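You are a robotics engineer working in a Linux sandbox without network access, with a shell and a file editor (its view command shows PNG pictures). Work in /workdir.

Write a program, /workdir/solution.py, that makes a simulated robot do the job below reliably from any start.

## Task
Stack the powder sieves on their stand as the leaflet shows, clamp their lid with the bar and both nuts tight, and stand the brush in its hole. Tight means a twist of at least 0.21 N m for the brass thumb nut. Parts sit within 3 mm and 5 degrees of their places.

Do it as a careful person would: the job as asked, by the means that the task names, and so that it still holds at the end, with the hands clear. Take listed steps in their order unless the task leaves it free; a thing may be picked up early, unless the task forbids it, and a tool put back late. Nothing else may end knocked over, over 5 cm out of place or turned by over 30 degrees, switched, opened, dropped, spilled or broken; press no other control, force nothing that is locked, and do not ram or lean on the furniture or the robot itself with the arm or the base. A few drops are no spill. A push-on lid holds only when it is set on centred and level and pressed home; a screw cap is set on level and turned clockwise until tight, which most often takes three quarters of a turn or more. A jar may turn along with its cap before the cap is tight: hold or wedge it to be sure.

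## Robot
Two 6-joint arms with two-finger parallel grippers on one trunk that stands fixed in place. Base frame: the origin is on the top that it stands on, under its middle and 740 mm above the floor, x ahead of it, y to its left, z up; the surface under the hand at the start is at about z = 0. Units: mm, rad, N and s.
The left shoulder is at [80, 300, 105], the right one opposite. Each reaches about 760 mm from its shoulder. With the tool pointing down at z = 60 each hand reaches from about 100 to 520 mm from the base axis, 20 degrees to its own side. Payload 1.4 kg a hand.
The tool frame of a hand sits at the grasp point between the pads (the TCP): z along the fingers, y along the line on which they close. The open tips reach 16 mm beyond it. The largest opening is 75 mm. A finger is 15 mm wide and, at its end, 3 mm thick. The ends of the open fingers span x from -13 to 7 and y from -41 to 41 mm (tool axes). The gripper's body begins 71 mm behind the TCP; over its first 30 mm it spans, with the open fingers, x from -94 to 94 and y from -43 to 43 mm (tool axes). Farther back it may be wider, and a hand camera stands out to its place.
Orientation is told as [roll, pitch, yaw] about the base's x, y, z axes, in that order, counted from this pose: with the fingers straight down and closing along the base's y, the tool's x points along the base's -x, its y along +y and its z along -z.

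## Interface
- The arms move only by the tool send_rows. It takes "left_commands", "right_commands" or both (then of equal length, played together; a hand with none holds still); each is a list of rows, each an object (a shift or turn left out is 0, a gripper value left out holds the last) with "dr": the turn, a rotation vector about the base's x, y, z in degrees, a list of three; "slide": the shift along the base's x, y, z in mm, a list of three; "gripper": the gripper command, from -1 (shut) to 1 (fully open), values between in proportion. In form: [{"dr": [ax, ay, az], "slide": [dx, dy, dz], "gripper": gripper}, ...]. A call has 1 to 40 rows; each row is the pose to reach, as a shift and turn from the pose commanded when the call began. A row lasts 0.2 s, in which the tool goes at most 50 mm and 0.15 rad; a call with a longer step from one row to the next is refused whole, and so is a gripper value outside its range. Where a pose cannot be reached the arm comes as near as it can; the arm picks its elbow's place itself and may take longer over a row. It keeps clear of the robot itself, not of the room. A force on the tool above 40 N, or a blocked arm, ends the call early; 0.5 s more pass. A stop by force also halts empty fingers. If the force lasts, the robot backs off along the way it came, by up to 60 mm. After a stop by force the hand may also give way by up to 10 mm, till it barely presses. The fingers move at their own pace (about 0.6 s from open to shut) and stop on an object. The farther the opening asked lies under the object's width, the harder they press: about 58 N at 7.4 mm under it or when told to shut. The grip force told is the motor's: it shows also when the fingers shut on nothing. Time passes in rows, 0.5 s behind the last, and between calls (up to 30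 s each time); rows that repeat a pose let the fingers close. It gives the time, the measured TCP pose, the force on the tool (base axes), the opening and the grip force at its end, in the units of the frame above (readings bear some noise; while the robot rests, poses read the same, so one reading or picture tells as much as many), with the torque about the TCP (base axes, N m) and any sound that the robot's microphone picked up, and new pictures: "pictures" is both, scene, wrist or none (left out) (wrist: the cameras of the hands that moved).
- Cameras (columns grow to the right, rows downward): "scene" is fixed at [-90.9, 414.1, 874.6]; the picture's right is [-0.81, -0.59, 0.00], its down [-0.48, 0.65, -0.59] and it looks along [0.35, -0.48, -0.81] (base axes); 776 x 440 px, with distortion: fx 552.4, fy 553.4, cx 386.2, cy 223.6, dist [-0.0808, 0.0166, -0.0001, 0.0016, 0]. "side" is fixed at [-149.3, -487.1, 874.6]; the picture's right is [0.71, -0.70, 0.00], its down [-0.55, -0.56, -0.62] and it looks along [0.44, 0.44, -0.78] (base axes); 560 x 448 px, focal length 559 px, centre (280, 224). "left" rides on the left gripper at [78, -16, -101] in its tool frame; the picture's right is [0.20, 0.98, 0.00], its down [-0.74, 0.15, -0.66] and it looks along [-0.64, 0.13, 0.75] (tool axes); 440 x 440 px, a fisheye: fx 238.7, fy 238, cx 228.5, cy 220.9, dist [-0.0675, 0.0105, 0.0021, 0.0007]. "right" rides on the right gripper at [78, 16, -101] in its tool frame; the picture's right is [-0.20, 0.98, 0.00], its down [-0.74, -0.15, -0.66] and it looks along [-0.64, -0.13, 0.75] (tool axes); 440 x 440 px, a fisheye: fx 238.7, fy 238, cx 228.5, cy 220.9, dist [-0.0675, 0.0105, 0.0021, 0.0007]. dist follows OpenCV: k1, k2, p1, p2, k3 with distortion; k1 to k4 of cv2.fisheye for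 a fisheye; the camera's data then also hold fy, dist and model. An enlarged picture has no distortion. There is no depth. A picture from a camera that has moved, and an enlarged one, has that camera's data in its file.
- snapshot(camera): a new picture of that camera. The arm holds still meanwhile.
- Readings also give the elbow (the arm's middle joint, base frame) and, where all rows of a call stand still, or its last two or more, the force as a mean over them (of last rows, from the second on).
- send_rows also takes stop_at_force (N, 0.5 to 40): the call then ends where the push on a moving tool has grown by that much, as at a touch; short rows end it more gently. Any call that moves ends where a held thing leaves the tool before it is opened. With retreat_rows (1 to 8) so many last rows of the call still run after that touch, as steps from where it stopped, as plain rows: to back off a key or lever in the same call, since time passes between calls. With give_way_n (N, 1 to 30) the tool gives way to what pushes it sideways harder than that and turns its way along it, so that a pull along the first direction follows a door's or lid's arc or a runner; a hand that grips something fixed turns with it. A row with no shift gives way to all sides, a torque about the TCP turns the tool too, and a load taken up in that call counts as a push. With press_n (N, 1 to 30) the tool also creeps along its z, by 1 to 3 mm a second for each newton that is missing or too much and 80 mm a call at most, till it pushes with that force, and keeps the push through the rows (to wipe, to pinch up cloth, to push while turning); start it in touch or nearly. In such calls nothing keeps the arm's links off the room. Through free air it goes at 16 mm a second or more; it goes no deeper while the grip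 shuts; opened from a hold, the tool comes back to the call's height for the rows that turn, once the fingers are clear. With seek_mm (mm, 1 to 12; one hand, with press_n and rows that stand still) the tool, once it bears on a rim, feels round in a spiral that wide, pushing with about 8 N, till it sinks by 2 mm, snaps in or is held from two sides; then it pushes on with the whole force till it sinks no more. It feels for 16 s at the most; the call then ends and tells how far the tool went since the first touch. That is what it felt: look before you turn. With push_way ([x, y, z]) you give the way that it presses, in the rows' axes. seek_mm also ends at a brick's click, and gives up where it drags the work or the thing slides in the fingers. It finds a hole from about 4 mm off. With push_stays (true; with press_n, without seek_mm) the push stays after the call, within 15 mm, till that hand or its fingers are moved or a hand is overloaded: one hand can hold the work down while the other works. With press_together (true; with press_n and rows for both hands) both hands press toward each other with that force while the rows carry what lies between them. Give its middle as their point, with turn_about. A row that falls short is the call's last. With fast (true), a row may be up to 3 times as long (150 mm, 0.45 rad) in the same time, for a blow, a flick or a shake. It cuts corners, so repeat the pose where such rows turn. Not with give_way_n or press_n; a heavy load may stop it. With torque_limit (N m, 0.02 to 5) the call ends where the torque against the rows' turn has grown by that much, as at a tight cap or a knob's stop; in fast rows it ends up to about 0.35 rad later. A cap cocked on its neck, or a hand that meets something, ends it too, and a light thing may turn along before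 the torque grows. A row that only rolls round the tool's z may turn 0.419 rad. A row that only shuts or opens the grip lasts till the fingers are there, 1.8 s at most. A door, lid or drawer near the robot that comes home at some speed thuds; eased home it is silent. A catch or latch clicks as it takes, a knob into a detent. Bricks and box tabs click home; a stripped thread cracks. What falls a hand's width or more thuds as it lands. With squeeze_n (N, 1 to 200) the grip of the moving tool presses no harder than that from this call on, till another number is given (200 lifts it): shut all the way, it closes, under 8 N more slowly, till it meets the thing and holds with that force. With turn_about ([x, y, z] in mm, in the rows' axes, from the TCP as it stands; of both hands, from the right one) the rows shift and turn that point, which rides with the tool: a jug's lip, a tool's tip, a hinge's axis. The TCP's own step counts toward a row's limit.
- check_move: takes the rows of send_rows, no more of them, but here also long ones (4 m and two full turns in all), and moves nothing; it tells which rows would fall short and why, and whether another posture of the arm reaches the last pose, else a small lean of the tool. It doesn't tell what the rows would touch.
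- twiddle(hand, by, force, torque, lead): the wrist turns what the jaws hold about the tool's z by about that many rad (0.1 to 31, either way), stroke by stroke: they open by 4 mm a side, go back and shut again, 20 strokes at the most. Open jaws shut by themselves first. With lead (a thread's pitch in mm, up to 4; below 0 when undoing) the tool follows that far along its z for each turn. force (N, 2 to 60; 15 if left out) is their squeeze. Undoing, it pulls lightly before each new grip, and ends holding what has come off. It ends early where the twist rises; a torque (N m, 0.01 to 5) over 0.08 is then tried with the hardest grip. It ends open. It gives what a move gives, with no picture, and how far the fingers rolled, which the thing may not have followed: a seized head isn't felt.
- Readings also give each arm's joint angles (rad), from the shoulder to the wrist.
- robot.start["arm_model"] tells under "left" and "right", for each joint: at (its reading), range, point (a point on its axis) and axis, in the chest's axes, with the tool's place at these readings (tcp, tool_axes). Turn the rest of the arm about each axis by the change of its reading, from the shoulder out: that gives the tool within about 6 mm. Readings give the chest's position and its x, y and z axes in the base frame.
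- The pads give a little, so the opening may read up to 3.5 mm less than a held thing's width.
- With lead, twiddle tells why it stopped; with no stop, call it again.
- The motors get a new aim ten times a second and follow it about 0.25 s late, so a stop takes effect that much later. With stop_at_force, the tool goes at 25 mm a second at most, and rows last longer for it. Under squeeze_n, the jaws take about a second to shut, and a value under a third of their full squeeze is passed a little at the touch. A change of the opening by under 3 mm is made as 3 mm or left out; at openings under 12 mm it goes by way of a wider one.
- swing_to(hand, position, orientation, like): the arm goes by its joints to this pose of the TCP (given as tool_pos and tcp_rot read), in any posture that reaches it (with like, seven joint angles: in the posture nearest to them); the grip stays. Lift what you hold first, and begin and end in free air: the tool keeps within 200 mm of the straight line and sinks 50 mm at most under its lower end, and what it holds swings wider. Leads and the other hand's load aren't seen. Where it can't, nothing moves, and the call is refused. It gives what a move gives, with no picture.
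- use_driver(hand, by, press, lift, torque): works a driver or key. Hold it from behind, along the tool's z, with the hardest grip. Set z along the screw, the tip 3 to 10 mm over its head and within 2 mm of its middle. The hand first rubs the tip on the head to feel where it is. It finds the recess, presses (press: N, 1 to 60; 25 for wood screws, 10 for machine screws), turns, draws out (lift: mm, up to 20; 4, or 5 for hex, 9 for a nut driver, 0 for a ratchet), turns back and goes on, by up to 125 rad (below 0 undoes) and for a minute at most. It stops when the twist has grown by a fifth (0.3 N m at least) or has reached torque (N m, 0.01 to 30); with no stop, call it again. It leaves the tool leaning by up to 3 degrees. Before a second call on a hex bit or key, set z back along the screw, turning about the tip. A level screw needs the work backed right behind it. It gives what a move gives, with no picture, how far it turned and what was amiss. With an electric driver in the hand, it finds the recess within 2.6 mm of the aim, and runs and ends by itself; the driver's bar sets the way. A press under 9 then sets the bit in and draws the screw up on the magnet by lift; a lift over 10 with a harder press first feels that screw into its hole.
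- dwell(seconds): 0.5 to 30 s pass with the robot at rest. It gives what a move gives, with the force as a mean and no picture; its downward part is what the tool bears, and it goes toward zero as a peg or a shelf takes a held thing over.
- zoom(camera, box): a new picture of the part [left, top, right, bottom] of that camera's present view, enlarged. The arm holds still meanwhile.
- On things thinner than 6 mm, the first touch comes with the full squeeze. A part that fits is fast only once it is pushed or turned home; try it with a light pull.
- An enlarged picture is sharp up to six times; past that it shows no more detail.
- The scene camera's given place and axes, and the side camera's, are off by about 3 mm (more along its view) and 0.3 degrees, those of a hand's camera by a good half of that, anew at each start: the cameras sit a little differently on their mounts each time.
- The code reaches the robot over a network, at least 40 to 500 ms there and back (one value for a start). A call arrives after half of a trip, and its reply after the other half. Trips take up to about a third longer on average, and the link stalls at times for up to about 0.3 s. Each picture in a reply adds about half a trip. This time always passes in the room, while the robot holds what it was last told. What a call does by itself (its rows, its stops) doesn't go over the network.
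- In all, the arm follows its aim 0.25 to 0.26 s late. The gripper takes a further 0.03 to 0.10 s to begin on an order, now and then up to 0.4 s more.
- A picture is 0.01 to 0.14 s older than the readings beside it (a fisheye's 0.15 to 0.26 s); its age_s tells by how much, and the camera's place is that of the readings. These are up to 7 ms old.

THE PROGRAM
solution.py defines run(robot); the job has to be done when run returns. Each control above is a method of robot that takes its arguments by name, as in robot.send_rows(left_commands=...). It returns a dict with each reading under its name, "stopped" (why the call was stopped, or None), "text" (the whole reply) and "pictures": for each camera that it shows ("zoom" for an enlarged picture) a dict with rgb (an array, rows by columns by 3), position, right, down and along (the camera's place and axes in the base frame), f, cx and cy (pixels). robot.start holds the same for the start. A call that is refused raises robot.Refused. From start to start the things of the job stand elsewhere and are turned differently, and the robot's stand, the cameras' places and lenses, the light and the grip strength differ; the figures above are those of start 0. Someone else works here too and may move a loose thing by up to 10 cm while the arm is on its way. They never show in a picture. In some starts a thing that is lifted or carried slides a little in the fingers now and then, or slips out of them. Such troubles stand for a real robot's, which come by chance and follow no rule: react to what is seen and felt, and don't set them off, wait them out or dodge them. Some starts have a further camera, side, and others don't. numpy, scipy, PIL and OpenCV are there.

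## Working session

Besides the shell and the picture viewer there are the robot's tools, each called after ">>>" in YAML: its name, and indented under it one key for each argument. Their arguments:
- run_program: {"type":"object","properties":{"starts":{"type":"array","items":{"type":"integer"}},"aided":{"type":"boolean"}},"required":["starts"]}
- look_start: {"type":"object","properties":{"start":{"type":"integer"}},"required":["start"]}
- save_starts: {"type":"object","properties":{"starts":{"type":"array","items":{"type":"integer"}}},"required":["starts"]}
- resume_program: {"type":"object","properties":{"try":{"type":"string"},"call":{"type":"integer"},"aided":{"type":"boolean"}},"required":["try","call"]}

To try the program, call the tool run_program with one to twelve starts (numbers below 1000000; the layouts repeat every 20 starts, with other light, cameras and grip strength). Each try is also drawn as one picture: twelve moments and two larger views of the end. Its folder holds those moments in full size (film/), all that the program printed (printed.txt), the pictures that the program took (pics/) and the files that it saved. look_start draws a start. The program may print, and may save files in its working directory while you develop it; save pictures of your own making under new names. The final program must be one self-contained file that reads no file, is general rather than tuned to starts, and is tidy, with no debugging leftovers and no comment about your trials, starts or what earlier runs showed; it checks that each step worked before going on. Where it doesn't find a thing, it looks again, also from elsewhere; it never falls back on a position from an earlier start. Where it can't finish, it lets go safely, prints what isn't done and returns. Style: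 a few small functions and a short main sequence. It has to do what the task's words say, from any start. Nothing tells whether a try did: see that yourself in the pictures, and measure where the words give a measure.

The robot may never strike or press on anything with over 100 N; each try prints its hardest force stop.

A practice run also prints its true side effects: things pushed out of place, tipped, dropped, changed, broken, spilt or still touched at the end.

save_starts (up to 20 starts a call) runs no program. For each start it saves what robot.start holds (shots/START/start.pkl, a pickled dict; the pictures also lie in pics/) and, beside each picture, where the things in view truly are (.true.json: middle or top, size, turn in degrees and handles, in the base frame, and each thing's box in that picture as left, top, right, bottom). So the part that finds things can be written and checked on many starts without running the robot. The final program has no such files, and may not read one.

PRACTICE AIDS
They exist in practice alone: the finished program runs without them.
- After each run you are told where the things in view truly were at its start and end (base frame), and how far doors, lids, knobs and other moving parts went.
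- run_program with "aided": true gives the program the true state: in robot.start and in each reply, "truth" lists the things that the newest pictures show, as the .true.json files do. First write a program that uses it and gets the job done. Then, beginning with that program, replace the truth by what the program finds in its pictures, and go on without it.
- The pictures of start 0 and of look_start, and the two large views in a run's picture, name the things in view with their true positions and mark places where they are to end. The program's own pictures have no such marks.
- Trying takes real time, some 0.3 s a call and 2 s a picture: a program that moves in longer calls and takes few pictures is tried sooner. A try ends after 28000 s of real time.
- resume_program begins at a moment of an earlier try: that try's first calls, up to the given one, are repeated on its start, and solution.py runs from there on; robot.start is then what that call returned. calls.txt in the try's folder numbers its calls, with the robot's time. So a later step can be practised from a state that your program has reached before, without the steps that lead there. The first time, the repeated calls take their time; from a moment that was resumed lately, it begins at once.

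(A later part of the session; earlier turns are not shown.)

```bash
cd /workdir; for s in 6 7 8 9 10; do echo == $s; awk '/^DROP|FAILED/{p=1} p' runs/036_start$s/log.txt | grep "^LANDED\|^ plan.*relay (\|PRINT\|FAILED\|DONE" | sed 's/np.float64//; s/\[t\([0-9]*\) c.*/t\1/; s/\(\.[0-9]\)[0-9]*/\1/g' | cut -c1-110; done
```

```text
== 6
LANDED left nut TRUE nut [  89. -186.   12.] t180 y23
DONE left nut t193
 plan blue [ 145.9 -335.8   11.1] t25 relay ('right', (0, 0, 9), 45, -88, 2, 12, None) t193
LANDED blue TRUE blue [  21. -199.   12.] t0 y12
DONE blue t264
 plan lid [ -81.7 -157.1   13.3] t3 relay ('left', (0, 0, 9), 45, 15, 2, 7, None) t264
LANDED lid TRUE lid [  87. -103.   12.] t0 y16
DONE lid t336
 plan brush [ 141.5 -285.    10.7] t1 relay ('right', (0, 0, 46), 45, 89, 2, 37, None) t336
LANDED brush TRUE brush [ 180.  -214.   -29.5] t88 y-134
 plan brush [ 139.6 -241.3   22.3] t91 relay ('right', (0, 0, 46), (100.7), 28, 2, 13, None) t420
 plan brush [ 130.  -199.6   18.7] t90 relay ('right', (0, 0, 46), (99.8), -12, 2, 10, None) t515
PRINT brush: stopped in row 1 (right hand): the force on the tool passed its limit at 43 N (the readings are f
 plan brush [ 161.1 -165.9   19.8] t90 relay ('right', (0, 0, 46), (-79.5), 81, 2, 12, None) t775
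DONE brush t1036
== 7
LANDED left nut TRUE nut [172. -30.  17.] t90 y-15
 plan left nut [168.1 -19.3  25.8] t90 relay ('right', (0, 0, 7), (-45.1), 53, 2, 11, None) t171
DONE left nut t259
 plan white [-126.4  224.5    0.5] t0 relay ('left', (0, 26, 26), -30, 29, 2, 25, None) t259
LANDED white TRUE white [-20. 109.  12.] t0 y-117
DONE white t340
 plan lid [-123.1 -220.6   -1.9] t4 relay ('right', (0, 0, 21), -20, -45, 2, 14, None) t340
LANDED lid TRUE lid [107. 208.  15.] t7 y4
DONE lid t412
 plan brush [ 136.7 -278.9    8.2] t0 relay ('right', (0, 0, 46), 45, -75, 2, 31, None) t412
LANDED brush TRUE brush [ -10.  -154.   -29.5] t88 y-42
 plan brush [ -49.9 -188.9   18.7] t88 relay ('right', (0, 0, 46), (97.5), 34, 2, 11, None) t740
PRINT brush: stopped in row 5 (right hand): the force on the tool passed its limit at 42 N (the readings are f
PRINT brush: stopped in row 1 (right hand): the force on the tool passed its limit at 40 N (the readings are f
PRINT brush: stopped in row 5 (right hand): the force on the tool passed its limit at 43 N (the readings are f
PRINT brush: stopped in row 4 (right hand): the force on the tool passed its limit at 43 N (the readings are f
    _persist(room,step,name); log('DONE',name,now())
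== 8
LANDED left nut TRUE nut [ 194. -111.   12.] t180 y100
DONE left nut t190
 plan white [-74.5 303.2  10. ] t28 relay ('left', (0, 0, 9), -35, -73, 2, 10, None) t190
LANDED white TRUE white [ 104. -171.   12.] t0 y157
DONE white t258
 plan lid [ -73.1 -283.2   13.6] t0 relay ('left', (0, 0, 9), -35, 45, 2, 8, None) t258
LANDED lid TRUE lid [ -37. -214.   12.] t180 y-134
 plan lid [ -37.9 -212.1   39.3] t179 relay ('right', (0, 0, 9), (143.9), 1, 2, 16, None) t365
 plan lid [ -13.3 -250.9   37.9] t141 relay ('right', (0, 0, 9), (-95.9), -21, 2, 15, None) t465
DONE lid t537
 plan brush [ 140.1 -285.8    9.7] t0 relay ('right', (0, 0, 46), 45, 0, 2, 34, None) t537
LANDED brush TRUE brush [ 304.  -610.   -41.5] t88 y-122
 plan brush [ 117.5 -327.6   33.3] t90 relay ('right', (0, 0, 46), (99.9), 69, 2, 15, None) t608
PRINT brush: a part is not where it was expected t618
 plan brush [ 139.5 -327.    24.1] t94 relay ('right', (0, 0, 46), (103.5), 66, 2, 13, None) t1013
PRINT brush: a part is not where it was expected t1026
PRINT brush: stopped in row 6 (right hand): the held thing left the tool; the commanded pose is now the measur
 plan brush [ 129.2 -332.    19.8] t91 relay ('right', (0, 0, 46), (101.0), 68, 2, 10, None) t1243
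PRINT brush: a part is not where it was expected t1258
    _persist(room,step,name); log('DONE',name,now())
== 9
LANDED left nut TRUE nut [  9. 205.  12.] t180 y-79
 plan left nut [  7.7 205.6  28. ] t180 relay ('left', (0, 0, 7), (144.9), 0, 2, 10, None) t215
 plan left nut [  7.2 162.4  25.9] t91 relay ('left', (0, 0, 7), (55.7), 15, 2, 10, None) t383
DONE left nut t453
 plan green [  65.  -204.3   12.1] t0 relay ('right', (0, 0, 9), -35, -104, 2, 7, None) t453
LANDED green TRUE green [ 45. 226.  12.] t0 y-152
DONE green t529
 plan lid [-120.6 -281.     1.5] t0 relay ('right', (0, 0, 21), -20, -14, 2, 21, None) t529
LANDED lid TRUE lid [  -2. -197.   15.] t138 y61
 plan lid [  -9.7 -205.6   37.7] t137 relay ('right', (0, 0, 9), (122.2), 24, 2, 9, None) t590
DONE lid t719
 plan brush [ 138.9 -282.4   11.5] t3 relay ('right', (0, 0, 46), 45, -30, 2, 37, None) t719
LANDED brush TRUE brush [  97.  -136.   -29.5] t88 y109
 plan brush [  50.2 -153.6   21.1] t90 relay ('right', (0, 0, 46), (100.2), 15, 2, 12, None) t790
 plan brush [  25.9 -223.7   20.6] t91 relay ('right', (0, 0, 46), (100.8), 47, 2, 11, None) t882
DONE brush t1044
== 10
LANDED left nut TRUE nut [112. 138.  12.] t0 y59
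DONE left nut t311
 plan red [-115.6   71.1    2.7] t7 relay ('left', (0, -26, 26), -15, -179, 2, 26, None) t311
LANDED red TRUE red [ 117. -250.   23.] t40 y-79
PRINT red: not found: red t968
    _persist(room,step,name); log('DONE',name,now())
```

```bash
cd /workdir; wc -l src/*.py; cat build.sh; cat src/1_geometry.py src/2_vision.py
```

```text
  244 src/1_geometry.py
  158 src/2_vision.py
  243 src/3_arm.py
  102 src/4_room.py
  204 src/5_finding.py
  251 src/6_handling.py
  141 src/7_job.py
 1343 total
#!/bin/bash
cd /workdir; cat src/*.py "$@" > solution.py; python3 -m py_compile solution.py && wc -l solution.py
"""Stack the powder sieves, clamp their lid with the bar and both nuts, and stand the brush in its hole.

Places are given in the stand's frame: the origin lies on the table under the seat, y runs along the two
rods and z is up. Each arm learns its joint errors from its camera's views of the stand, and each grasp
and placement is measured with that camera just before it is made.
"""
from collections import ChainMap, namedtuple
from contextlib import suppress
from functools import lru_cache
from itertools import islice, permutations, product

import cv2
import numpy as np
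from numpy.linalg import inv, norm
from scipy.optimize import least_squares, linear_sum_assignment
from scipy.spatial import cKDTree
from scipy.spatial.transform import Rotation

X, Y, Z = np.eye(3)
CHANCE = np.random.default_rng(0)
DOWN = np.diag([-1.0, 1.0, -1.0])
BOARD_TOP, PLATE_TOP, ROD_TOP, RODS = 12.0, 32.0, 223.0, (55.0, -55.0)
SEAT, PITCH, THREAD_TOP, CLAMPED, BRUSH_HOLE = 34.0, 20.0, 215.0, 208.0, (-22.0, -88.0, 18.0)


class Trouble(Exception):
    """A step did not work out."""


class NoWay(Trouble):
    """A move cannot be made, and was not begun."""


# ---------------------------------------------------------------- geometry

def pose(place=(0, 0, 0), axes=np.eye(3)):
    T = np.eye(4)
    T[:3, :3], T[:3, 3] = axes, place
    return T


def rot(vector):
    return Rotation.from_rotvec(vector).as_matrix()


def rotvec(axes):
    return Rotation.from_matrix(np.reshape(axes, (-1, 3, 3))).as_rotvec().reshape(np.shape(axes)[:-1])


def turn(axis, degrees):
    return pose(axes=rot(np.asarray(axis, float) * np.radians(degrees)))


def moved(x):
    return pose(x[:3], rot(x[3:]))


def lift(height):
    return pose(Z * height)


def apply(T, points):
    return np.asarray(points, float) @ T[:3, :3].T + T[:3, 3]


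def unit(v):
    return v / np.maximum(norm(v, axis=-1, keepdims=True), 1e-9)


def difference(A, B):
    """The shift and turn that lead from pose B to pose A."""
    return np.concatenate([A[..., :3, 3] - B[..., :3, 3],
                           rotvec(A[..., :3, :3] @ np.swapaxes(B[..., :3, :3], -1, -2))], -1)


def tilt(T):
    return np.degrees(np.arccos(np.clip(T[2, 2], -1, 1)))


def fallen(T):
    return tilt(T) > 45


def hand_pose(place, yaw, lean):
    """A tool pose; with a positive lean the fingers point away from the camera's side."""
    return pose(place) @ turn(Z, yaw) @ turn(Y, -lean) @ pose(axes=DOWN)


def path(corners, step):
    """Evenly spaced points along a line through the corners, and its direction at each."""
    corners = np.array(corners, float)
    lengths = np.r_[0, np.cumsum(norm(np.diff(corners, axis=0), axis=1))]
    at = np.linspace(0, lengths[-1], 2 * max(len(corners) // 4 + 2, int(lengths[-1] / step)) + 1)
    points = np.stack([np.interp(at, lengths, c) for c in corners.T], 1)
    return points[1::2], unit(points[2::2] - points[:-2:2])


def bearings(degrees):
    return np.c_[np.cos(np.radians(degrees)), np.sin(np.radians(degrees))]


class Prism(namedtuple('Prism', 'x y a b r foot top sides', defaults=[64])):
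    """An upright solid whose outline is a rectangle with half sizes a and b and corners of radius r."""

    def rim(self, z):
        ways = bearings((np.arange(self.sides + 1) + 0.5) * 360 / self.sides)
        corners = self[:2] + np.sign(ways) * (self.a - self.r, self.b - self.r) + self.r * ways
        return np.c_[corners, [z] * len(ways)]

    def flanks(self, eye):
        """The two upright lines that bound it as seen from the eye."""
        if abs(eye[0] - self.x) < self.a + 5 and abs(eye[1] - self.y) < self.b + 5:
            return []
        foot, top = self.rim(self.foot), self.rim(self.top)
        aside = np.angle((foot - eye) @ (1, 1j, 0) / complex(self.x - eye[0], self.y - eye[1]))
        return [(foot[i], top[i]) for i in (aside.argmin(), aside.argmax())]

    def hides(self, points, eye):
        x, y, a, b, r, foot, top, sides = self
        faces = np.vstack([np.pad(bearings(np.arange(0, 180, 15)), ((0, 0), (0, 1))), Z])
        half = np.r_[abs(faces[:-1]) @ (a - r, b - r, 0) + r * np.cos(np.pi / sides), (top - foot) / 2] - 0.3
        rates = (eye - points) @ faces.T + 1e-9
        middle, spread = ((x, y, (foot + top) / 2) - points) @ faces.T / rates, half / abs(rates)
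        return np.maximum((middle - spread).max(1), 0) < np.minimum((middle + spread).min(1), 1)

    def distance(self, points):
        def outside(u, v):
            return np.where((u > 0) & (v > 0), np.hypot(u, v), np.maximum(u, v))

        x, y, z = np.moveaxis(points, -1, 0)
        aside = outside(abs(x - self.x) - self.a + self.r, abs(y - self.y) - self.b + self.r) - self.r
        return outside(aside, np.maximum(self.foot - z, z - self.top))


def drum(r, foot, top, x=0, y=0, sides=64):
    return Prism(x, y, r, r, r, foot, top, sides)


def ring(r, z, x=0, y=0):
    return drum(r, z, z, x, y).rim(z)


class Shape:
    """Prisms and the lines that show on them. Blanks take up room and hide things, but are not looked for.

    Where the share `sure` of its outline is found in a picture, it is taken to be there.
    """

    def __init__(self, solids, lines=(), blanks=(), step=2.0, sure=0.5):
        self.outlined, self.solids, self.step, self.sure = solids, [*solids, *blanks], step, sure
        rims = [solid.rim(z) for solid in solids for z in (solid.foot, solid.top)]
        self.lines = [path(corners, step) for corners in [*rims, *lines]]
        self.points = np.vstack([points for points, _ in self.lines])

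    def footing(self, T):
        """The spot under its middle on which it rests at this pose."""
        hull = apply(T, np.vstack([solid.rim(z)[1:] for solid in self.solids for z in (solid.foot, solid.top)]))
        return np.r_[(hull.min(0) + hull.max(0))[:2] / 2, hull[:, 2].min()]

    def lying(self, degrees):
        """Its pose when it is tipped over by so much and rests on the origin."""
        return pose(-self.footing(turn(Y, degrees))) @ turn(Y, degrees)

    def edges(self, eye):
        """Points and directions of the edges that show from the eye; its sole shows from below alone."""
        flanks = [path(ends, self.step) for solid in self.outlined for ends in solid.flanks(eye)]
        points, ways = map(np.vstack, zip(*self.lines, *flanks))
        seen = ~np.any([solid.hides(points, eye) for solid in self.solids] + [(points[:, 2] <= 0) & (eye[2] > 0)], 0)
        return points[seen], ways[seen]

    def distance(self, points):
        return np.min([solid.distance(points) for solid in self.solids], 0)


@lru_cache
def stand_shape(*load):
    """The stand with these prisms on it."""
    rods = [drum(3.9, PLATE_TOP, ROD_TOP - 1.1, y=y) for y in RODS]
    lines = [ring(r, z, y=y) for y in RODS for r, z in ((3.9, 201), (2.8, ROD_TOP))]
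    lines += [ring(6.3, PLATE_TOP, *BRUSH_HOLE[:2]), ring(28, PLATE_TOP)]
    lines += [] if load else [ring(28, 39.5), ring(25, 39.5)]
    return Shape([PLATE, *rods], lines, [drum(28, PLATE_TOP, 39.5), *load])


BOARD, PLATE = Prism(70, -15, 160, 315, 0, -999, BOARD_TOP), Prism(0, -15, 45, 95, 5, BOARD_TOP, PLATE_TOP)
SIEVE = Shape([drum(28, 6, 26)], [ring(25, 26), ring(23.5, 0)], [drum(23.5, 0, 6)], sure=0.6)
LID = Shape([drum(27.9, 5.8, 8.8), drum(9.9, 9.8, 24.9)], [ring(27, 10), ring(23.5, 0)], [drum(23.5, 0, 6), drum(26.8, 6, 10)], sure=0.52)
NUT = Shape([drum(14, 5, 16, sides=12), drum(8, 0.1, 5.5, sides=12)], [ring(4.2, 16), ring(4.2, 0)], step=1, sure=0.55)
BAR = Shape([Prism(0, 0, 70, 12, 5, 0.4, 7.9)], [ring(4.9, 7.9, x) for x in RODS] * 3, step=1.5, sure=0.66)
BRUSH = Shape([drum(5.9, 24, 61), drum(6.4, 61, 73)], [ring(6.1, 97)],
              [drum(5.9, 0, 24), drum(6.1, 73, 97), drum(7.6, 83, 93)], step=1.5, sure=0.5)
FINGERS = Shape([], [np.array(ends) * (1, k, 1) for k in (-1, 1) for ends in (
    [(-8.8, 37.5, 12), (-37.3, 37.5, -28)], [(-3, 37.5, 14.8), (5, 37.5, 14.8)],
    [(7, 40.3, 12), (7, 42.25, -4)], [(7, 43.55, -10), (7, 57.6, -45)])], step=1)

# How a part is taken: a spot on it and where that lies in the tool's frame, the openings for letting go and
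# holding, the openings that tell of a hold, and the tool's leans and yaws against the part.
Grip = namedtuple('Grip', 'spot point free hold gaps leans yaws')
ROUND = range(-180, 180, 15)
FROM_WITHIN = Grip((0, 0, 26), (-3, 0, 1.5), 24, 46, (30, 42), (5, 12, 20, 28, 35), ROUND)
BY_WALL = [Grip((0, y, 26), (-4, 0, 6), 28, 0, (1.5, 13), (-30, -15, 0, 20, 40), ROUND) for y in (-26, 26)]
BY_KNOB = Grip((0, 0, 21), (0, 0, 10), 42, 0, (15, 23), (-30, -20, 5, 15, 25, 30, 35, 40, 45), ROUND)
BY_FLATS = Grip((0, 0, 13), (0, 0, 10), 46, 0, (23, 30), (-25, 5, 25, 30, 35, 40), ROUND)
BY_SIDES = Grip((0, 0, 8.5), (0, 0, 10), 46, 0, (19, 27), (20, 35, 40, 45), (0, 180))
BY_HANDLE = Grip((0, 0, 46), (-1, 0, 11), 36, 0, (7, 17), (45, 50, 55), ROUND)

# The tilts at which a fallen part comes to rest, and the grip that turns it back, whose leans count from the vertical.
TIPPING = (-35, -15, 0, 20, 45)
ACROSS = Grip((0, 0, 9), (0, 0, 7), 75, 0, (50, 60), TIPPING, ROUND)
FALLS = {SIEVE: ((90, 180), ACROSS), LID: ((140, 180), ACROSS), BAR: ((), BY_SIDES),
         NUT: ((90, 180), BY_FLATS._replace(spot=(0, 0, 7), point=(0, 0, 11), leans=TIPPING)),
         BRUSH: ((90,), BY_HANDLE._replace(point=(0, 0, 12), leans=(10,)))}

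# How a part goes to its goal: the offsets that it passes, the height from which it is lowered, the tool's
# yaws there, the points that have to line up, the prisms that stand for it afterwards, and the tilt and offset that may stay.
Route = namedtuple('Route', 'goal way hover yaws keys prisms askew aside', defaults=[8, 5])
FRONT, MIDDLE = range(-60, 61, 15), [(0, 0, 0)]


def from_above(*heights):
    return [(0, 0, z) for z in heights]


def onto_stack(level, *prisms):
    way = [(x, 0, 22) for x in (-135, -110, -85, -60, -30, 0)]
    return Route(lift(SEAT + PITCH * level), way, 9, FRONT, MIDDLE, prisms, askew=4, aside=1.2)


# A part: its shape, how far its turns are in doubt, a patch on it (x points to the eye) and that patch's colour
# against the board's, its grips (the first is for the route) and its route.
Part = namedtuple('Part', 'shape sway patch colour grips route')
WALLS = {'pan': (0.37, 0.38, 0.41), 'white': (0.68, 0.69, 0.71), 'blue': (0.05, 0.16, 0.39), 'yellow': (0.6, 0.45, 0.01),
         'green': (0.05, 0.28, 0.12), 'red': (0.38, 0.05, 0.03), 'black': (0.04, 0.04, 0.04)}
SIEVES, NUTS = tuple(WALLS), ('left nut', 'right nut')
PARTS = {name: Part(SIEVE, (0.06, 0.06, 0.01), ring(25, 21)[20:44], WALLS[name], [FROM_WITHIN, *BY_WALL],
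                    onto_stack(k, drum(28, 40 + PITCH * k, 60 + PITCH * k))) for k, name in enumerate(SIEVES)}
PARTS['lid'] = Part(LID, (0.06, 0.06, 0.01), ring(6, 25), (0.29, 0.3, 0.33), [BY_KNOB], onto_stack(7, drum(28, 180, 184), drum(10, 184, 200)))
PARTS['bar'] = Part(BAR, (0.01, 0.04, 0.05), ring(8, 8), (0.73, 0.74, 0.77), [BY_SIDES], Route(
    lift(200), from_above(70, 42, 33), 27, (-90, 90), [(x, 0, 0) for x in RODS], [Prism(0, 0, 12, 70, 5, 200, 208)]))
for nut, y in zip(NUTS, RODS):
    PARTS[nut] = Part(NUT, (0.05, 0.05, 0.15), ring(9, 16), (0.72, 0.55, 0.17), [BY_FLATS], Route(
        pose((0, y, THREAD_TOP)), from_above(60, 40, 18), 11, ROUND, MIDDLE, [drum(14, 210, 231, y=y)]))
PARTS['brush'] = Part(BRUSH, (0.04, 0.04, 0.01), path([(5.9, 0, 30), (5.9, 0, 58)], 2)[0], (0.5, 0.33, 0.19), [BY_HANDLE], Route(
    pose(BRUSH_HOLE), from_above(76, 51, 25), 18, ROUND, from_above(0, 70), [drum(8.5, 18, 115, *BRUSH_HOLE[:2])]))

# ---------------------------------------------------------------- seeing

class View:
    """A hand camera's picture together with the camera's pose."""

    def __init__(self, picture, camera):
        self.lens, self.camera, self.eye = picture, camera, camera[:3, 3]
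        self.image = cv2.GaussianBlur(picture['rgb'].astype(np.float32), (0, 0), 0.7)
        self.directions, self.depth = None, np.pad(np.full(np.subtract(self.image.shape[:2], 8), 1e4, np.float32), 4)
        if picture.get('model') == 'fisheye':
            rows, columns = np.indices(self.depth.shape)
            self.depth[np.hypot(columns - picture['cx'], rows - picture['cy']) > picture['f'] * 0.98] = 0

    def without(self, *clouds):
        """Leave out what lies behind these clouds of points."""
        for cloud in clouds:
            hull = cv2.convexHull(np.int32(np.clip(self.project(cloud), -3e4, 3e4)))
            cover = cv2.fillConvexPoly(np.full_like(self.depth, 1e4), hull, norm(cloud - self.eye, axis=1).min())
            self.depth = np.minimum(self.depth, cover)
        return self

    def project(self, points):
        x, y, z = np.moveaxis((np.asarray(points, float) - self.eye) @ self.camera[:3, :3], -1, 0)
        if self.lens.get('model') == 'fisheye':
            r = np.maximum(np.hypot(x, y), 1e-9)
            angle = np.arctan2(r, z)
            gain = angle * np.polyval([*self.lens['dist'][::-1], 1], angle ** 2) / r
        else:
            gain = 1 / np.maximum(z, 1e-3)
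        return np.stack([self.lens['cx'] + self.lens['f'] * gain * x,
                         self.lens['cy'] + self.lens.get('fy', self.lens['f']) * gain * y], -1) - 0.5

    def shows(self, points):
        pixels = np.clip(self.project(points).round(), 0, np.subtract(self.depth.shape[::-1], 1)).astype(int)
        return self.depth[pixels[..., 1], pixels[..., 0]] > norm(points - self.eye, axis=-1)

    def sample(self, pixels, image=None):
        return cv2.remap(self.image if image is None else image, np.float32(pixels), None, cv2.INTER_LINEAR,
                         borderMode=cv2.BORDER_REPLICATE)

    def outline(self, shape, T):
        """The shape's visible edge points, with their pixels, normals and weights in the picture."""
        points, ways = shape.edges(apply(inv(T), self.eye))
        points, ways = apply(T, points), ways @ T[:3, :3].T
        pixels = self.project(points)
        seen, along = self.shows(points), unit(self.project(points + 0.2 * ways) - pixels)
        weights = norm(np.cross(ways, unit(points - self.eye)), axis=1)[seen]
        return points[seen], pixels[seen], along[seen, ::-1] * (1, -1), weights / max(weights.sum(), 1)

    def edges_near(self, pixels, normals, reach):
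        """Offsets and strengths of the picture's edges along each normal."""
        steps = np.arange(-reach - 2, reach + 3)
        track = pixels[:, None] + steps[:, None] * normals[:, None]
        aside = 1.5 * normals[:, None, ::-1] * (1, -1)
        left, right = self.sample(track + aside), self.sample(track - aside)
        colour = (left + right + self.sample(track)) / 3
        slope = norm(colour[:, 2:] - colour[:, :-2], axis=2) / 2
        before, here, after = slope[:, :-2], slope[:, 1:-1], slope[:, 2:]
        straight = norm(left - right, axis=2)[:, 2:-2] < 1.5 * here
        peak = (here >= before) & (here > after) & (here > 1.2) & straight
        offsets = steps[2:-2] + peak * 0.5 * (before - after) / np.minimum(before - 2 * here + after, -1e-9)
        return offsets, peak * here / (here + 1 + 0.015 * colour[:, 2:-2].mean(2))

    def fit(self, shape, T, slack, frame=None, start=None, reaches=(12, 8, 5, 3, 2, 2)):
        """Move the shape onto the picture's edges; gives its pose and the share of its outline that is found.

        The slack tells how far it is likely to be shifted along, and turned about, the axes of the frame.
        """
        frame, prior = T if frame is None else frame, np.array(slack, float) ** -2
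        rest = inv(frame) @ T
        x = np.zeros(6) if start is None else difference(inv(frame) @ start @ inv(rest), pose())
        for reach in reaches:
            points, pixels, normals, weights = self.outline(shape, frame @ moved(x) @ rest)
            if len(points) < 20:
                return T, 0.0
            offsets, strengths = self.edges_near(pixels, normals, reach)
            shift = np.stack([((self.project(points + 0.1 * a) - pixels) * normals).sum(1) * 10
                              for a in frame[:3, :3].T], 1)
            J, step = np.c_[shift, np.cross(apply(inv(frame), points) - x[:3], shift)], np.zeros(6)
            rows = np.arange(len(points))
            for width in reach * np.array([0.6, 0.45, 0.35, 0.3]):
                match = strengths * np.exp(-0.5 * ((offsets - (J @ step)[:, None]) / width) ** 2)
                best = match.argmax(1)
                weighed = 60 * J.T * weights * match[rows, best] / width ** 2
                step = np.linalg.solve(weighed @ J + np.diag(prior), weighed @ offsets[rows, best] - prior * x)
            x = x + step
        found = (strengths * np.exp(-0.5 * (offsets - (J @ step)[:, None]) ** 2)).max(1) @ weights
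        return frame @ moved(x) @ rest, found - 0.004 * prior @ x ** 2

    def edge_field(self):
        """The edges' doubled direction at each pixel, of length 1 where they are clear."""
        if self.directions is None:
            field = ((cv2.Sobel(self.image, -1, 1, 0) + 1j * cv2.Sobel(self.image, -1, 0, 1)) ** 2).sum(2)
            field *= (self.depth > 90) / (abs(field) + (8 + 0.12 * self.image.mean(2)) ** 2)
            self.directions = cv2.GaussianBlur(np.float32(np.dstack([field.real, field.imag])), (0, 0), 1.5)
        return self.directions

    def scan(self, shape, poses):
        """How well the worst half of the shape's outline matches the picture at each of these poses."""
        eyes = unit(np.einsum('nij,ni->nj', poses[:, :3, :3], self.eye - poses[:, :3, 3]))
        aspects, members = np.unique(np.round(4 * eyes) @ (1, 16, 256), return_index=True, return_inverse=True)[1:]
        scores = np.zeros(len(poses))
        for i, first in enumerate(aspects):
            points, ways = shape.edges(300 * eyes[first])
            T, every = poses[members == i], 1 + len(points) // 50
            pixels, ahead = (self.project(p[::every] @ np.swapaxes(T[:, :3, :3], 1, 2) + T[:, None, :3, 3])
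                             for p in (points, points + ways))
            match = (self.sample(pixels, self.edge_field()) @ (1, -1j) * (unit(ahead - pixels) @ (1j, -1)) ** 2).real
            halves = (points - points.mean(0))[::every] @ np.transpose([X, -X, Y, -Y]) > 0
            scores[members == i] = (match @ halves / np.maximum(halves.sum(0), 1)).min(1)
        return scores

    def slide(self, shape, T, reach):
        """Swing the shape about the eye, by so many millimetres at most, to where its outline matches best."""
        points, pixels, normals, weights = self.outline(shape, T)
        if len(points) < 20:
            return T
        middle = points.mean(0)
        reach = min(80, int(reach * self.lens['f'] / norm(middle - self.eye)))
        field = np.pad(self.edge_field(), ((reach, reach), (reach, reach), (0, 0)))
        doubled = np.float32(np.c_[normals[:, 0] ** 2 - normals[:, 1] ** 2, 2 * normals.prod(1)] * weights[:, None])
        every = 1 + len(points) // 150
        score = sum(field[y:y + 2 * reach + 1, x:x + 2 * reach + 1] @ way
                    for (x, y), way in zip(pixels[::every].round().astype(int), doubled[::every]))
        shift = np.array(np.unravel_index(score.argmax(), score.shape))[::-1] - reach
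        across = np.linalg.svd([middle - self.eye])[2][1:]
        aside = np.linalg.solve((self.project(middle + across) - self.project(middle)).T, shift) @ across
        swing = rot(np.cross(unit(middle - self.eye), aside) / norm(middle - self.eye))
        return pose(self.eye - swing @ self.eye, swing) @ T

    def search(self, shape, T, slack, frame=None, tries=8):
        """The best of several fits that start from different poses within the slack."""
        frame = T if frame is None else frame
        best = self.fit(shape, T, slack, frame)
        for x in np.vstack([np.zeros(6), CHANCE.normal(0, 0.8, (tries, 6)) * slack]):
            start = self.slide(shape, frame @ moved(x) @ inv(frame) @ T, 2 * max(slack))
            best = max(best, self.fit(shape, T, slack, frame, start), key=lambda found: found[1])
            if best[1] > 0.75:
                break
        return best

    def tint(self, part, T, white):
        """The colour of the part's patch against the given white."""
        x, y, z = apply(inv(T), self.eye)
        pixels = self.project(apply(T @ turn(Z, np.degrees(np.arctan2(y, x)) + 180 * (z < 60)), part.patch))
        return np.percentile(self.sample(pixels[None])[0], 35, axis=0) / white

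    def mesh(self, T):
        """How patterned the floor of a sieve at T is: above 0 for a mesh, below 0 for sheet metal."""
        eye, floor = apply(inv(T), self.eye), np.vstack([ring(r, 7) for r in (5, 12, 19)])
        floor = apply(T, floor[norm((floor + (eye - floor) * 19 / (eye[2] - 7))[:, :2], axis=1) < 22])
        if len(floor) < 20 or self.shows(floor).mean() < 0.7:
            return 0
        grey, scale = np.float32(self.lens['rgb'].mean(2)), self.lens['f'] / norm(eye)
        fine, coarse = (cv2.GaussianBlur(grey, (0, 0), size * scale) for size in (0.1, 0.7))
        grain = cv2.GaussianBlur(abs(fine - coarse) / (coarse + 10), (0, 0), scale)
        return np.log(np.median(self.sample(self.project(floor)[None], grain)) / 0.022 + 0.01)
```

```bash
cd /workdir; cat src/3_arm.py src/4_room.py
```

```text
# ---------------------------------------------------------------- the arms

FRICTION = np.array([1.5, 1.5, 2.5, 6, 8, 8]) * 1e-3
FINGER_RIM = [(7, 16, 3), (7, -6, 5), (7, -52, 24), (7, -66, 24), (-94, -66, 24), (-94, -55, 24), (-60, -42, 19),
              (-44, -28, 14), (-25, -8, 6), (-6, 16, 3), (7, 16, 3)]


@lru_cache
def hand_parts(gap):
    """Points that outline each finger and the gripper's body."""
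    rims = [(0, FINGER_RIM), (1, FINGER_RIM), (0.33, FINGER_RIM[5:8]), (0.67, FINGER_RIM[5:8])]
    fingers = [[[(x, k * (gap / 2 + outer * thick), z) for x, z, thick in rim] for outer, rim in rims]
               + [[(7, k * (gap / 2 + 24), -53), (-90, k * (gap / 2 + 24), -53)]] for k in (-1, 1)]
    body = [[(x, y, z) for x, y in ((3, 42), (3, -42), (-90, -42), (-90, 42), (3, 42))] for z in (-68, -95)]
    return [np.array([p for rim in part for a, b in zip(rim, rim[1:]) for p in [a, *path([a, b], 7)[0]]])
            for part in fingers + [body]]


def raised(q):
    """Joint angles that hold the hand high up on the same bearing."""
    return q * (1, 0, 0, 0, 1, 1) + (0, -0.35, 1.2, 1.3, 0, 0)


def command(motions, grip=None, **options):
    """Send each arm its poses as the motors tell them; tells whether a stop that was asked for ended the motion."""
    count = max(map(len, motions.values()))
    for first in range(0, count, 25):
        parts = {arm: (poses + poses[-1:] * count)[first:min(first + 25, count)] for arm, poses in motions.items()}
        reply = next(iter(parts)).robot.send_rows(**ChainMap(*(arm.rows(parts[arm], grip) for arm in parts)), **options)
        cut_short = reply['stopped'] or 'short' in reply['text'] and 'the arm fell short'
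        for arm, poses in parts.items():
            arm.read(reply)
            arm.aim = arm.reading if cut_short else poses[-1]
        if cut_short and 'asked' not in cut_short:
            raise Trouble(cut_short)
        if cut_short:
            return True
    return False


class Arm:
    """One arm: its kinematics, corrected by what its camera has seen, and its motions."""

    def __init__(self, robot, side):
        self.robot, self.side, self.sign = robot, side, 1 if side == 'left' else -1
        model, chest = robot.start['arm_model'][side], np.array(robot.start['chest position'])
        self.used = used = [i for i, axis in enumerate(model['axis']) if norm(axis) > 0.5]
        self.rest, self.limits = np.array(model['at'])[used], np.array(model['range'])[used].T
        self.pivots, self.axes = np.array(model['point'])[used] + chest, unit(np.array(model['axis'])[used])
        self.rest_tool = pose(model['tcp'] + chest, rot(rotvec(np.transpose(model['tool_axes']))))
        self.offsets, self.base = np.zeros(6), np.array([-270.0, -25.0, 0.0])
        self.sightings, self.bias, self.drift = [], np.zeros(6), pose()
        self.load, self.held, self.manner, self.lean, self.trail = None, pose(), None, 0, []
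        self.other, self.white = None, np.array([205, 190, 165])
        self.read(robot.start)
        self.aim = self.reading
        self.lens = picture = robot.start['pictures'][side]
        axes = rot(rotvec(np.transpose([picture['right'], picture['down'], picture['along']])))
        self.mount = inv(self.reading) @ pose(picture['position'], axes)
        fingers, _ = View(picture, self.mount).fit(FINGERS, pose(), np.repeat([3, 0.001], 3), reaches=(8, 5, 3, 2))
        self.mount = inv(fingers) @ self.mount

    def read(self, reply):
        axes = Rotation.from_euler('xyz', reply[self.side + '_tcp_rot']).as_matrix() @ DOWN
        self.reply, self.reading = reply, pose(reply[self.side + '_tool_pos'], axes)
        self.q = self.solve(self.reading, np.array(reply[self.side + '_joint angles'])[self.used])[0]
        self.gap, self.moment = reply[self.side + '_finger_gap'], reply[self.side + '_moment']

    def chain(self, q):
        """The tool's pose as the motors tell it, and each joint's place and axis."""
        T, pivots, axes = np.broadcast_to(np.eye(4), q.shape[:-1] + (4, 4)), [], []
        for i, (pivot, axis) in enumerate(zip(self.pivots, self.axes)):
            pivots.append(T[..., :3, :3] @ pivot + T[..., :3, 3])
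            axes.append(T[..., :3, :3] @ axis)
            angle, cross = (q[..., i] - self.rest[i])[..., None, None], np.cross(np.eye(3), axis)
            screw = np.zeros((4, 4))
            screw[:3, :3], screw[:3, 3] = cross, -cross @ pivot
            T = T @ (np.eye(4) + np.sin(angle) * screw + (1 - np.cos(angle)) * screw @ screw)
        return T @ self.rest_tool, np.stack(pivots, -2), np.stack(axes, -2)

    def solve(self, T, q):
        for _ in range(40):
            at, pivots, axes = self.chain(q)
            error = difference(T, at) * np.repeat([1, 200], 3)
            if abs(error).max() < 0.01:
                break
            J = np.concatenate([np.cross(axes, at[..., None, :3, 3] - pivots), 200 * axes], -1)
            step = np.linalg.solve(J @ np.swapaxes(J, -1, -2) + 20 * np.eye(6), J @ error[..., None])[..., 0]
            q = np.clip(q + step / np.maximum(1, abs(step).max(-1, keepdims=True) / 0.5),
                        self.limits[0] - 0.2, self.limits[1] + 0.2)
        return q, abs(error).max(-1) < 0.3

    def tool(self, q=None):
        """Where the tool truly is."""
        return self.drift @ pose(self.base) @ self.chain((self.q if q is None else q) + self.offsets)[0]

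    def joints(self, T):
        """Joint readings that bring the tool to T, and how far they stay from their limits."""
        T = inv(self.drift @ pose(self.base)) @ np.asarray(T)
        q = np.tile(self.rest, T.shape[:-2] + (1,))
        wrist = T[..., :3, 3] - 170 * T[..., :3, 2] - 44 * T[..., :3, 0] - self.pivots[0]
        q[..., 0] = np.arctan2(wrist[..., 1], wrist[..., 0]) * self.axes[0, 2]
        q[..., 5] = np.clip(-difference(T, self.chain(q)[0])[..., 5] * -self.axes[5, 2], -2, 2)
        q, reached = self.solve(T, q)
        q = q - self.offsets
        return q, np.where(reached, np.minimum(q - self.limits[0], self.limits[1] - q).min(-1), -1)

    def learn(self):
        """Refit the joint errors and the base's place, now that the camera has told where the tool is."""
        self.sightings.append((self.q, self.tool()))
        q, seen = map(np.array, zip(*self.sightings))

        def misfit(x):
            errors = difference(pose(x[6:]) @ self.chain(q + x[:6])[0], seen) / np.repeat([1.5, 0.005], 3)
            return np.r_[errors.ravel(), x[:6] / [0.05, 0.04, 0.04, 0.04, 0.04, 0.05], x[8] / 3]

        x = least_squares(misfit, np.r_[self.offsets, self.base], loss='soft_l1', f_scale=2).x
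        self.offsets, self.base = x[:6], x[6:]
        self.drift = seen[-1] @ inv(self.tool()) @ self.drift

    def look(self, points=None, margin=0):
        """A picture of the hand's camera, enlarged on the points and a margin round them if any are given."""
        camera = self.tool() @ self.mount
        if points is None:
            picture = self.robot.snapshot(camera=self.side)['pictures'][self.side]
        else:
            size = self.lens['rgb'].shape[1::-1]
            pixels = np.clip(View(self.lens, camera).project(points), 0, size)
            margin *= self.lens['f'] / norm(points - camera[:3, 3], axis=1).mean()
            middle, half = (pixels.min(0) + pixels.max(0)) / 2, max(np.ptp(pixels, axis=0).max() / 2 + margin, 30)
            box = np.clip([middle - half, middle + half], 0, size).astype(int)
            picture = self.robot.zoom(camera=self.side, box=box.ravel().tolist())['pictures']['zoom']
        hands = [apply(arm.tool(), part) for arm in (self, self.other) for part in hand_parts(round(arm.gap))]
        return View(picture, camera).without(*(part for part in hands if apply(inv(camera), part)[:, 2].max() > 50))

    def rows(self, poses, grip=None):
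        """This arm's commands for these poses; a turn of more than half round is counted on."""
        rows, last = [], np.zeros(3)
        for shift, spin in difference(np.array(poses), self.aim).reshape(-1, 2, 3):
            last = min(spin, spin - 2 * np.pi * unit(spin), key=lambda spin: norm(spin - last))
            rows.append({'slide': shift.tolist(), 'dr': np.degrees(last).tolist()})
        if grip is not None:
            rows[0]['gripper'] = grip / 37.5 - 1
        return {self.side + '_commands': rows}

    def track(self, corners, step=30):
        """Poses to command for a way through these joint angles, each joint led by its friction."""
        way, last = [], self.q
        lag = self.solve(self.aim, self.q)[0] - self.q - self.bias
        if norm(lag) > 0.025:
            way += list(self.q + self.bias + np.linspace(lag, 0 * lag, 2 + int(norm(lag) / 0.05))[1:])
        for q in corners:
            ends = self.chain(np.linspace(last, q, 5))[0]
            moves = difference(ends[1:], ends[:-1])
            count = 1 + int(4 * max(norm(moves[:, :3], axis=1).max() / step, norm(moves[:, 3:], axis=1).max() / 0.11))
            lead = FRICTION * np.clip((q - last) / 0.002, -1, 1)
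            way += list(np.linspace(last, q, count + 1)[1:] + lead + self.bias)
            last = q
        return list(self.chain(np.clip(way + way[-1:], self.limits[0] + 0.005, self.limits[1] - 0.005))[0])

    def follow(self, corners, step=30, **options):
        return command({self: self.track(corners, step)}, **options)

    def settle(self, T, within=0.6, step=30, **options):
        """Go to T and work off what the soft joints leave over."""
        q, margin = self.joints(T)
        if margin < 0:
            raise Trouble('out of reach')
        for _ in range(6):
            self.follow([q], step, **options)
            error = difference(self.tool(), T)
            if norm(error[:3]) < within and norm(error[3:]) < within / 60:
                break
            self.bias = np.clip(self.bias + 0.35 * (q - self.q), -0.05, 0.05)

    def glide(self, T, step, **options):
        """Go straight to T, by so many millimetres a row."""
        start = self.tool()
        move = difference(T, start)
        shares = np.linspace(0, 1, 2 + int(norm(move[:3]) / 15))[1:]
        q, margin = self.joints([pose(start[:3, 3] + k * move[:3], rot(k * move[3:]) @ start[:3, :3]) for k in shares])
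        if margin.min() < 0:
            raise Trouble('out of reach')
        return self.follow(q, step, **options)

    def advance(self, way, within=1):
        """Go on to the last pose of this way, and keep the way in mind."""
        self.trail = list(way)
        self.settle(way[-1], within, 10)

    def back_out(self):
        way, self.trail = self.trail[::-1], []
        if way:
            self.follow(self.joints(way)[0], 10)

    def grip(self, gap):
        command({self: [self.aim] * 3}, gap)

    def open(self, gap):
        if abs(self.gap - gap) > 4:
            self.grip(gap)

    def holds(self):
        return self.manner.gaps[0] < self.gap < self.manner.gaps[1]

    def body(self, q, gap, skip=()):
        """Balls that outline the hand, its load and the forearm at these joint angles."""
        T, pivots, _ = self.chain(q)
        camera, points = np.array([84, -17 * self.sign, -108]), list(hand_parts(round(gap)))
        if self.load and self.load not in skip:
            points.append(apply(self.held, PARTS[self.load].shape.points[::5]))
        balls = np.vstack([np.pad(np.vstack(points), ((0, 0), (0, 1))), [(*camera, 21)],
                           [(-44, 0, z, 33) for z in range(-100, -200, -20)],
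                           [(*p, 7) for p in path([(-15, 0, -125), camera], 12)[0]]])
        hand = np.einsum('...ij,mj->...mi', T[..., :3, :3], balls[:, :3]) + T[..., None, :3, 3]
        links = np.moveaxis(np.vstack([np.linspace(pivots[..., i, :], pivots[..., i + 1, :], n)
                                       for i, n in ((2, 9), (3, 3))]), 0, -2)
        return np.concatenate([hand, links], -2), np.r_[balls[:, 3], [42] * 12], pivots

    def placed(self, q, gap, skip=()):
        """The same balls where they truly are."""
        points, radii, _ = self.body(q + self.offsets, gap, skip)
        return apply(self.drift, points + self.base), radii

    def carrying(self, T):
        """The tool's pose that brings the held part to T."""
        return T @ inv(self.held)

    def beside(self, x, y, z, yaw, lean):
        """A tool pose that is given in the robot's frame as for the left arm."""
        return pose(self.base) @ hand_pose((x, y * self.sign, z), yaw * self.sign, lean)

    def home(self):
        return self.beside(300, 380, 280, 10, 35)

    def can_follow(self, corners):
        """The robot's own word on whether it can go this way."""
        poses = self.track(corners)
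        return 'fall short' not in self.robot.check_move(**self.rows(poses[::-1][::1 + len(poses) // 40][::-1]))['text']

    def can_reach(self, *corners):
        return self.can_follow([raised(self.q), raised(corners[0]), *corners])


# ---------------------------------------------------------------- the room

FURNITURE = [(Shape([BOARD, *(Prism(0, y - 15, 999, 300, 0, 0, 120) for y in (-880, 880))], step=999), pose()),
             (Shape([Prism(100, 0, 100, 330, 0, -50, 285)], step=999), pose((246, 0, 0)) @ turn(Y, 20))]
MOUNTS = Shape([drum(50, 0, 50), drum(42, 0, 130, -8), drum(45, 0, 300, -50),
                drum(58, 0, 110, 60, 300), drum(58, 0, 110, 60, -300)])


class Room:
    """The two arms, what stands where, and the ways between it."""

    def __init__(self, robot):
        self.arms = left, right = Arm(robot, 'left'), Arm(robot, 'right')
        left.other, right.other, self.robot = right, left, robot
        self.stand, self.stack, self.last_seen = pose(), [], None
        self.loose, self.things, self.looks = list(PARTS), {}, {}

    def lost(self):
        return [name for name in self.loose if name not in (*self.things, *(arm.load for arm in self.arms))]

    def miss(self, name):
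        """Take the part for lost."""
        self.last_seen = self.things.pop(name)[:3, 3]

    def route(self, name):
        """The part's route onto the stand as that stands now."""
        route = PARTS[name].route
        return route._replace(goal=self.stand @ route.goal, way=list(route.way @ self.stand[:3, :3].T))

    def solids(self, skip=()):
        things = [(PARTS[name].shape, T) for name, T in self.things.items() if name not in skip]
        return [(stand_shape(*self.stack), self.stand), *things]

    def clearances(self, arm, q, gap, skip=(), others=None):
        """The room between the arm at these joint angles and the table, each thing and the robot itself."""
        points, radii = arm.placed(q, gap, skip)
        gaps = [points[..., 2]] + [shape.distance(apply(inv(T), points)) for shape, T in FURNITURE + self.solids(skip)]
        balls, sizes = arm.other.placed(arm.other.q if others is None else others, arm.other.gap, skip)
        gaps.append(np.min([cKDTree(balls[..., sizes == size, :].reshape(-1, 3)).query(points, 1, 0.05, 2, 160)[0]
                            - size - 25 for size in np.unique(sizes)], 0).clip(None, 999))
        mounts = MOUNTS.distance(points - arm.base)
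        points, _, pivots = arm.body(q, gap, skip)
        hand, bone = points - pivots[..., 1:2, :], unit(pivots[..., 2:3, :] - pivots[..., 1:2, :])
        upper_arm = norm(hand - np.maximum((hand * bone).sum(-1, keepdims=True), 0) * bone, axis=-1) - 52
        upper_arm[..., -12:] = 999
        return (np.stack([*gaps, mounts, upper_arm], -2) - radii).min(-1) * ([1] * len(gaps) + [2, 3])

    def ease(self, arm, poses, gap, floor=0, **options):
        """How easily the hand follows each row of poses from each of them on; it needs most room where it comes in."""
        q, margin = arm.joints(poses)
        room, good = np.zeros(margin.shape), np.minimum(margin, margin[:, -1:]) > 0
        if good.any():
            gaps = self.clearances(arm, q[good], gap, **options)
            room[good] = np.minimum(gaps.min(1), gaps[:, 0] - floor)
        onward = np.minimum.accumulate(np.minimum(120 * margin, room + 5)[:, ::-1], 1)[:, ::-1]
        return np.minimum(onward, 0.4 * room + 5)

    def ways(self, arm, ends, wish):
        """Free ways between two sets of joint angles, the shortest first, with so much room to spare."""
        spare = self.clearances(arm, ends, arm.gap)
        wishes = wish + np.eye(spare.shape[1])[0] * (100 if self.lost() else 38)

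        def roomy(q):
            near_ends = (spare[:, None] + 20 * norm(q - ends[:, None], axis=2, keepdims=True)).min(0)
            return (self.clearances(arm, q, arm.gap) > np.minimum(wishes, near_ends) - 2).all(1)

        @lru_cache(None)
        def free(i, j):
            q = np.linspace(stops[i], stops[j], 4 + int(abs(stops[i] - stops[j]).max() / 0.04))
            return all(roomy(q[k::4]).all() for k in (2, 0, 1, 3))

        near = ends[0] + CHANCE.uniform(-1, 2, (90, 1)).clip(0, 1) * (ends[1] - ends[0])
        pull = CHANCE.uniform(0, 1.1, (len(near), 1)) * CHANCE.uniform(0.6, 1.2, near.shape)
        stops = (near + pull * (raised(near) - near) + CHANCE.normal(0, 0.08, near.shape)).clip(*arm.limits + [[0.05], [-0.05]])
        stops = np.vstack([ends, raised(ends), stops[roomy(stops)]])
        lengths = norm(stops[:, None] - stops, axis=2)
        pairs = sorted(permutations(range(len(stops)), 2), key=lambda ij: lengths[(0, *ij), (*ij, 1)].sum())
        for i, j in islice(((i, j) for i, j in pairs if free(0, i) and free(j, 1)), 300):
            if free(i, j):
                yield stops[[i, j, 1]]

    def travel(self, arm, T):
        """Bring the tool to T; the tighter the way, the slower."""
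        arm.drift = pose()
        goal, margin = arm.joints(T)
        if min(self.clearances(arm, goal, arm.gap).min(), margin) < 0 or not arm.can_reach(goal):
            raise NoWay('there is no room for the hand')
        for wish in (25, 25, 15, 8):
            for way in islice(self.ways(arm, np.array([arm.q, goal]), wish), 8):
                if arm.can_follow(way):
                    return arm.follow(way, wish + 5)
        raise NoWay('there is no free way')

    def park(self, *arms):
        """Bring the hands out of the way; one that is hemmed in goes after the other."""
        for excused, arm in product((NoWay, ()), arms):
            arm.drift = pose()
            if norm((arm.tool() - arm.home())[:3, 3]) > 30:
                with suppress(excused):
                    self.travel(arm, arm.home())
```

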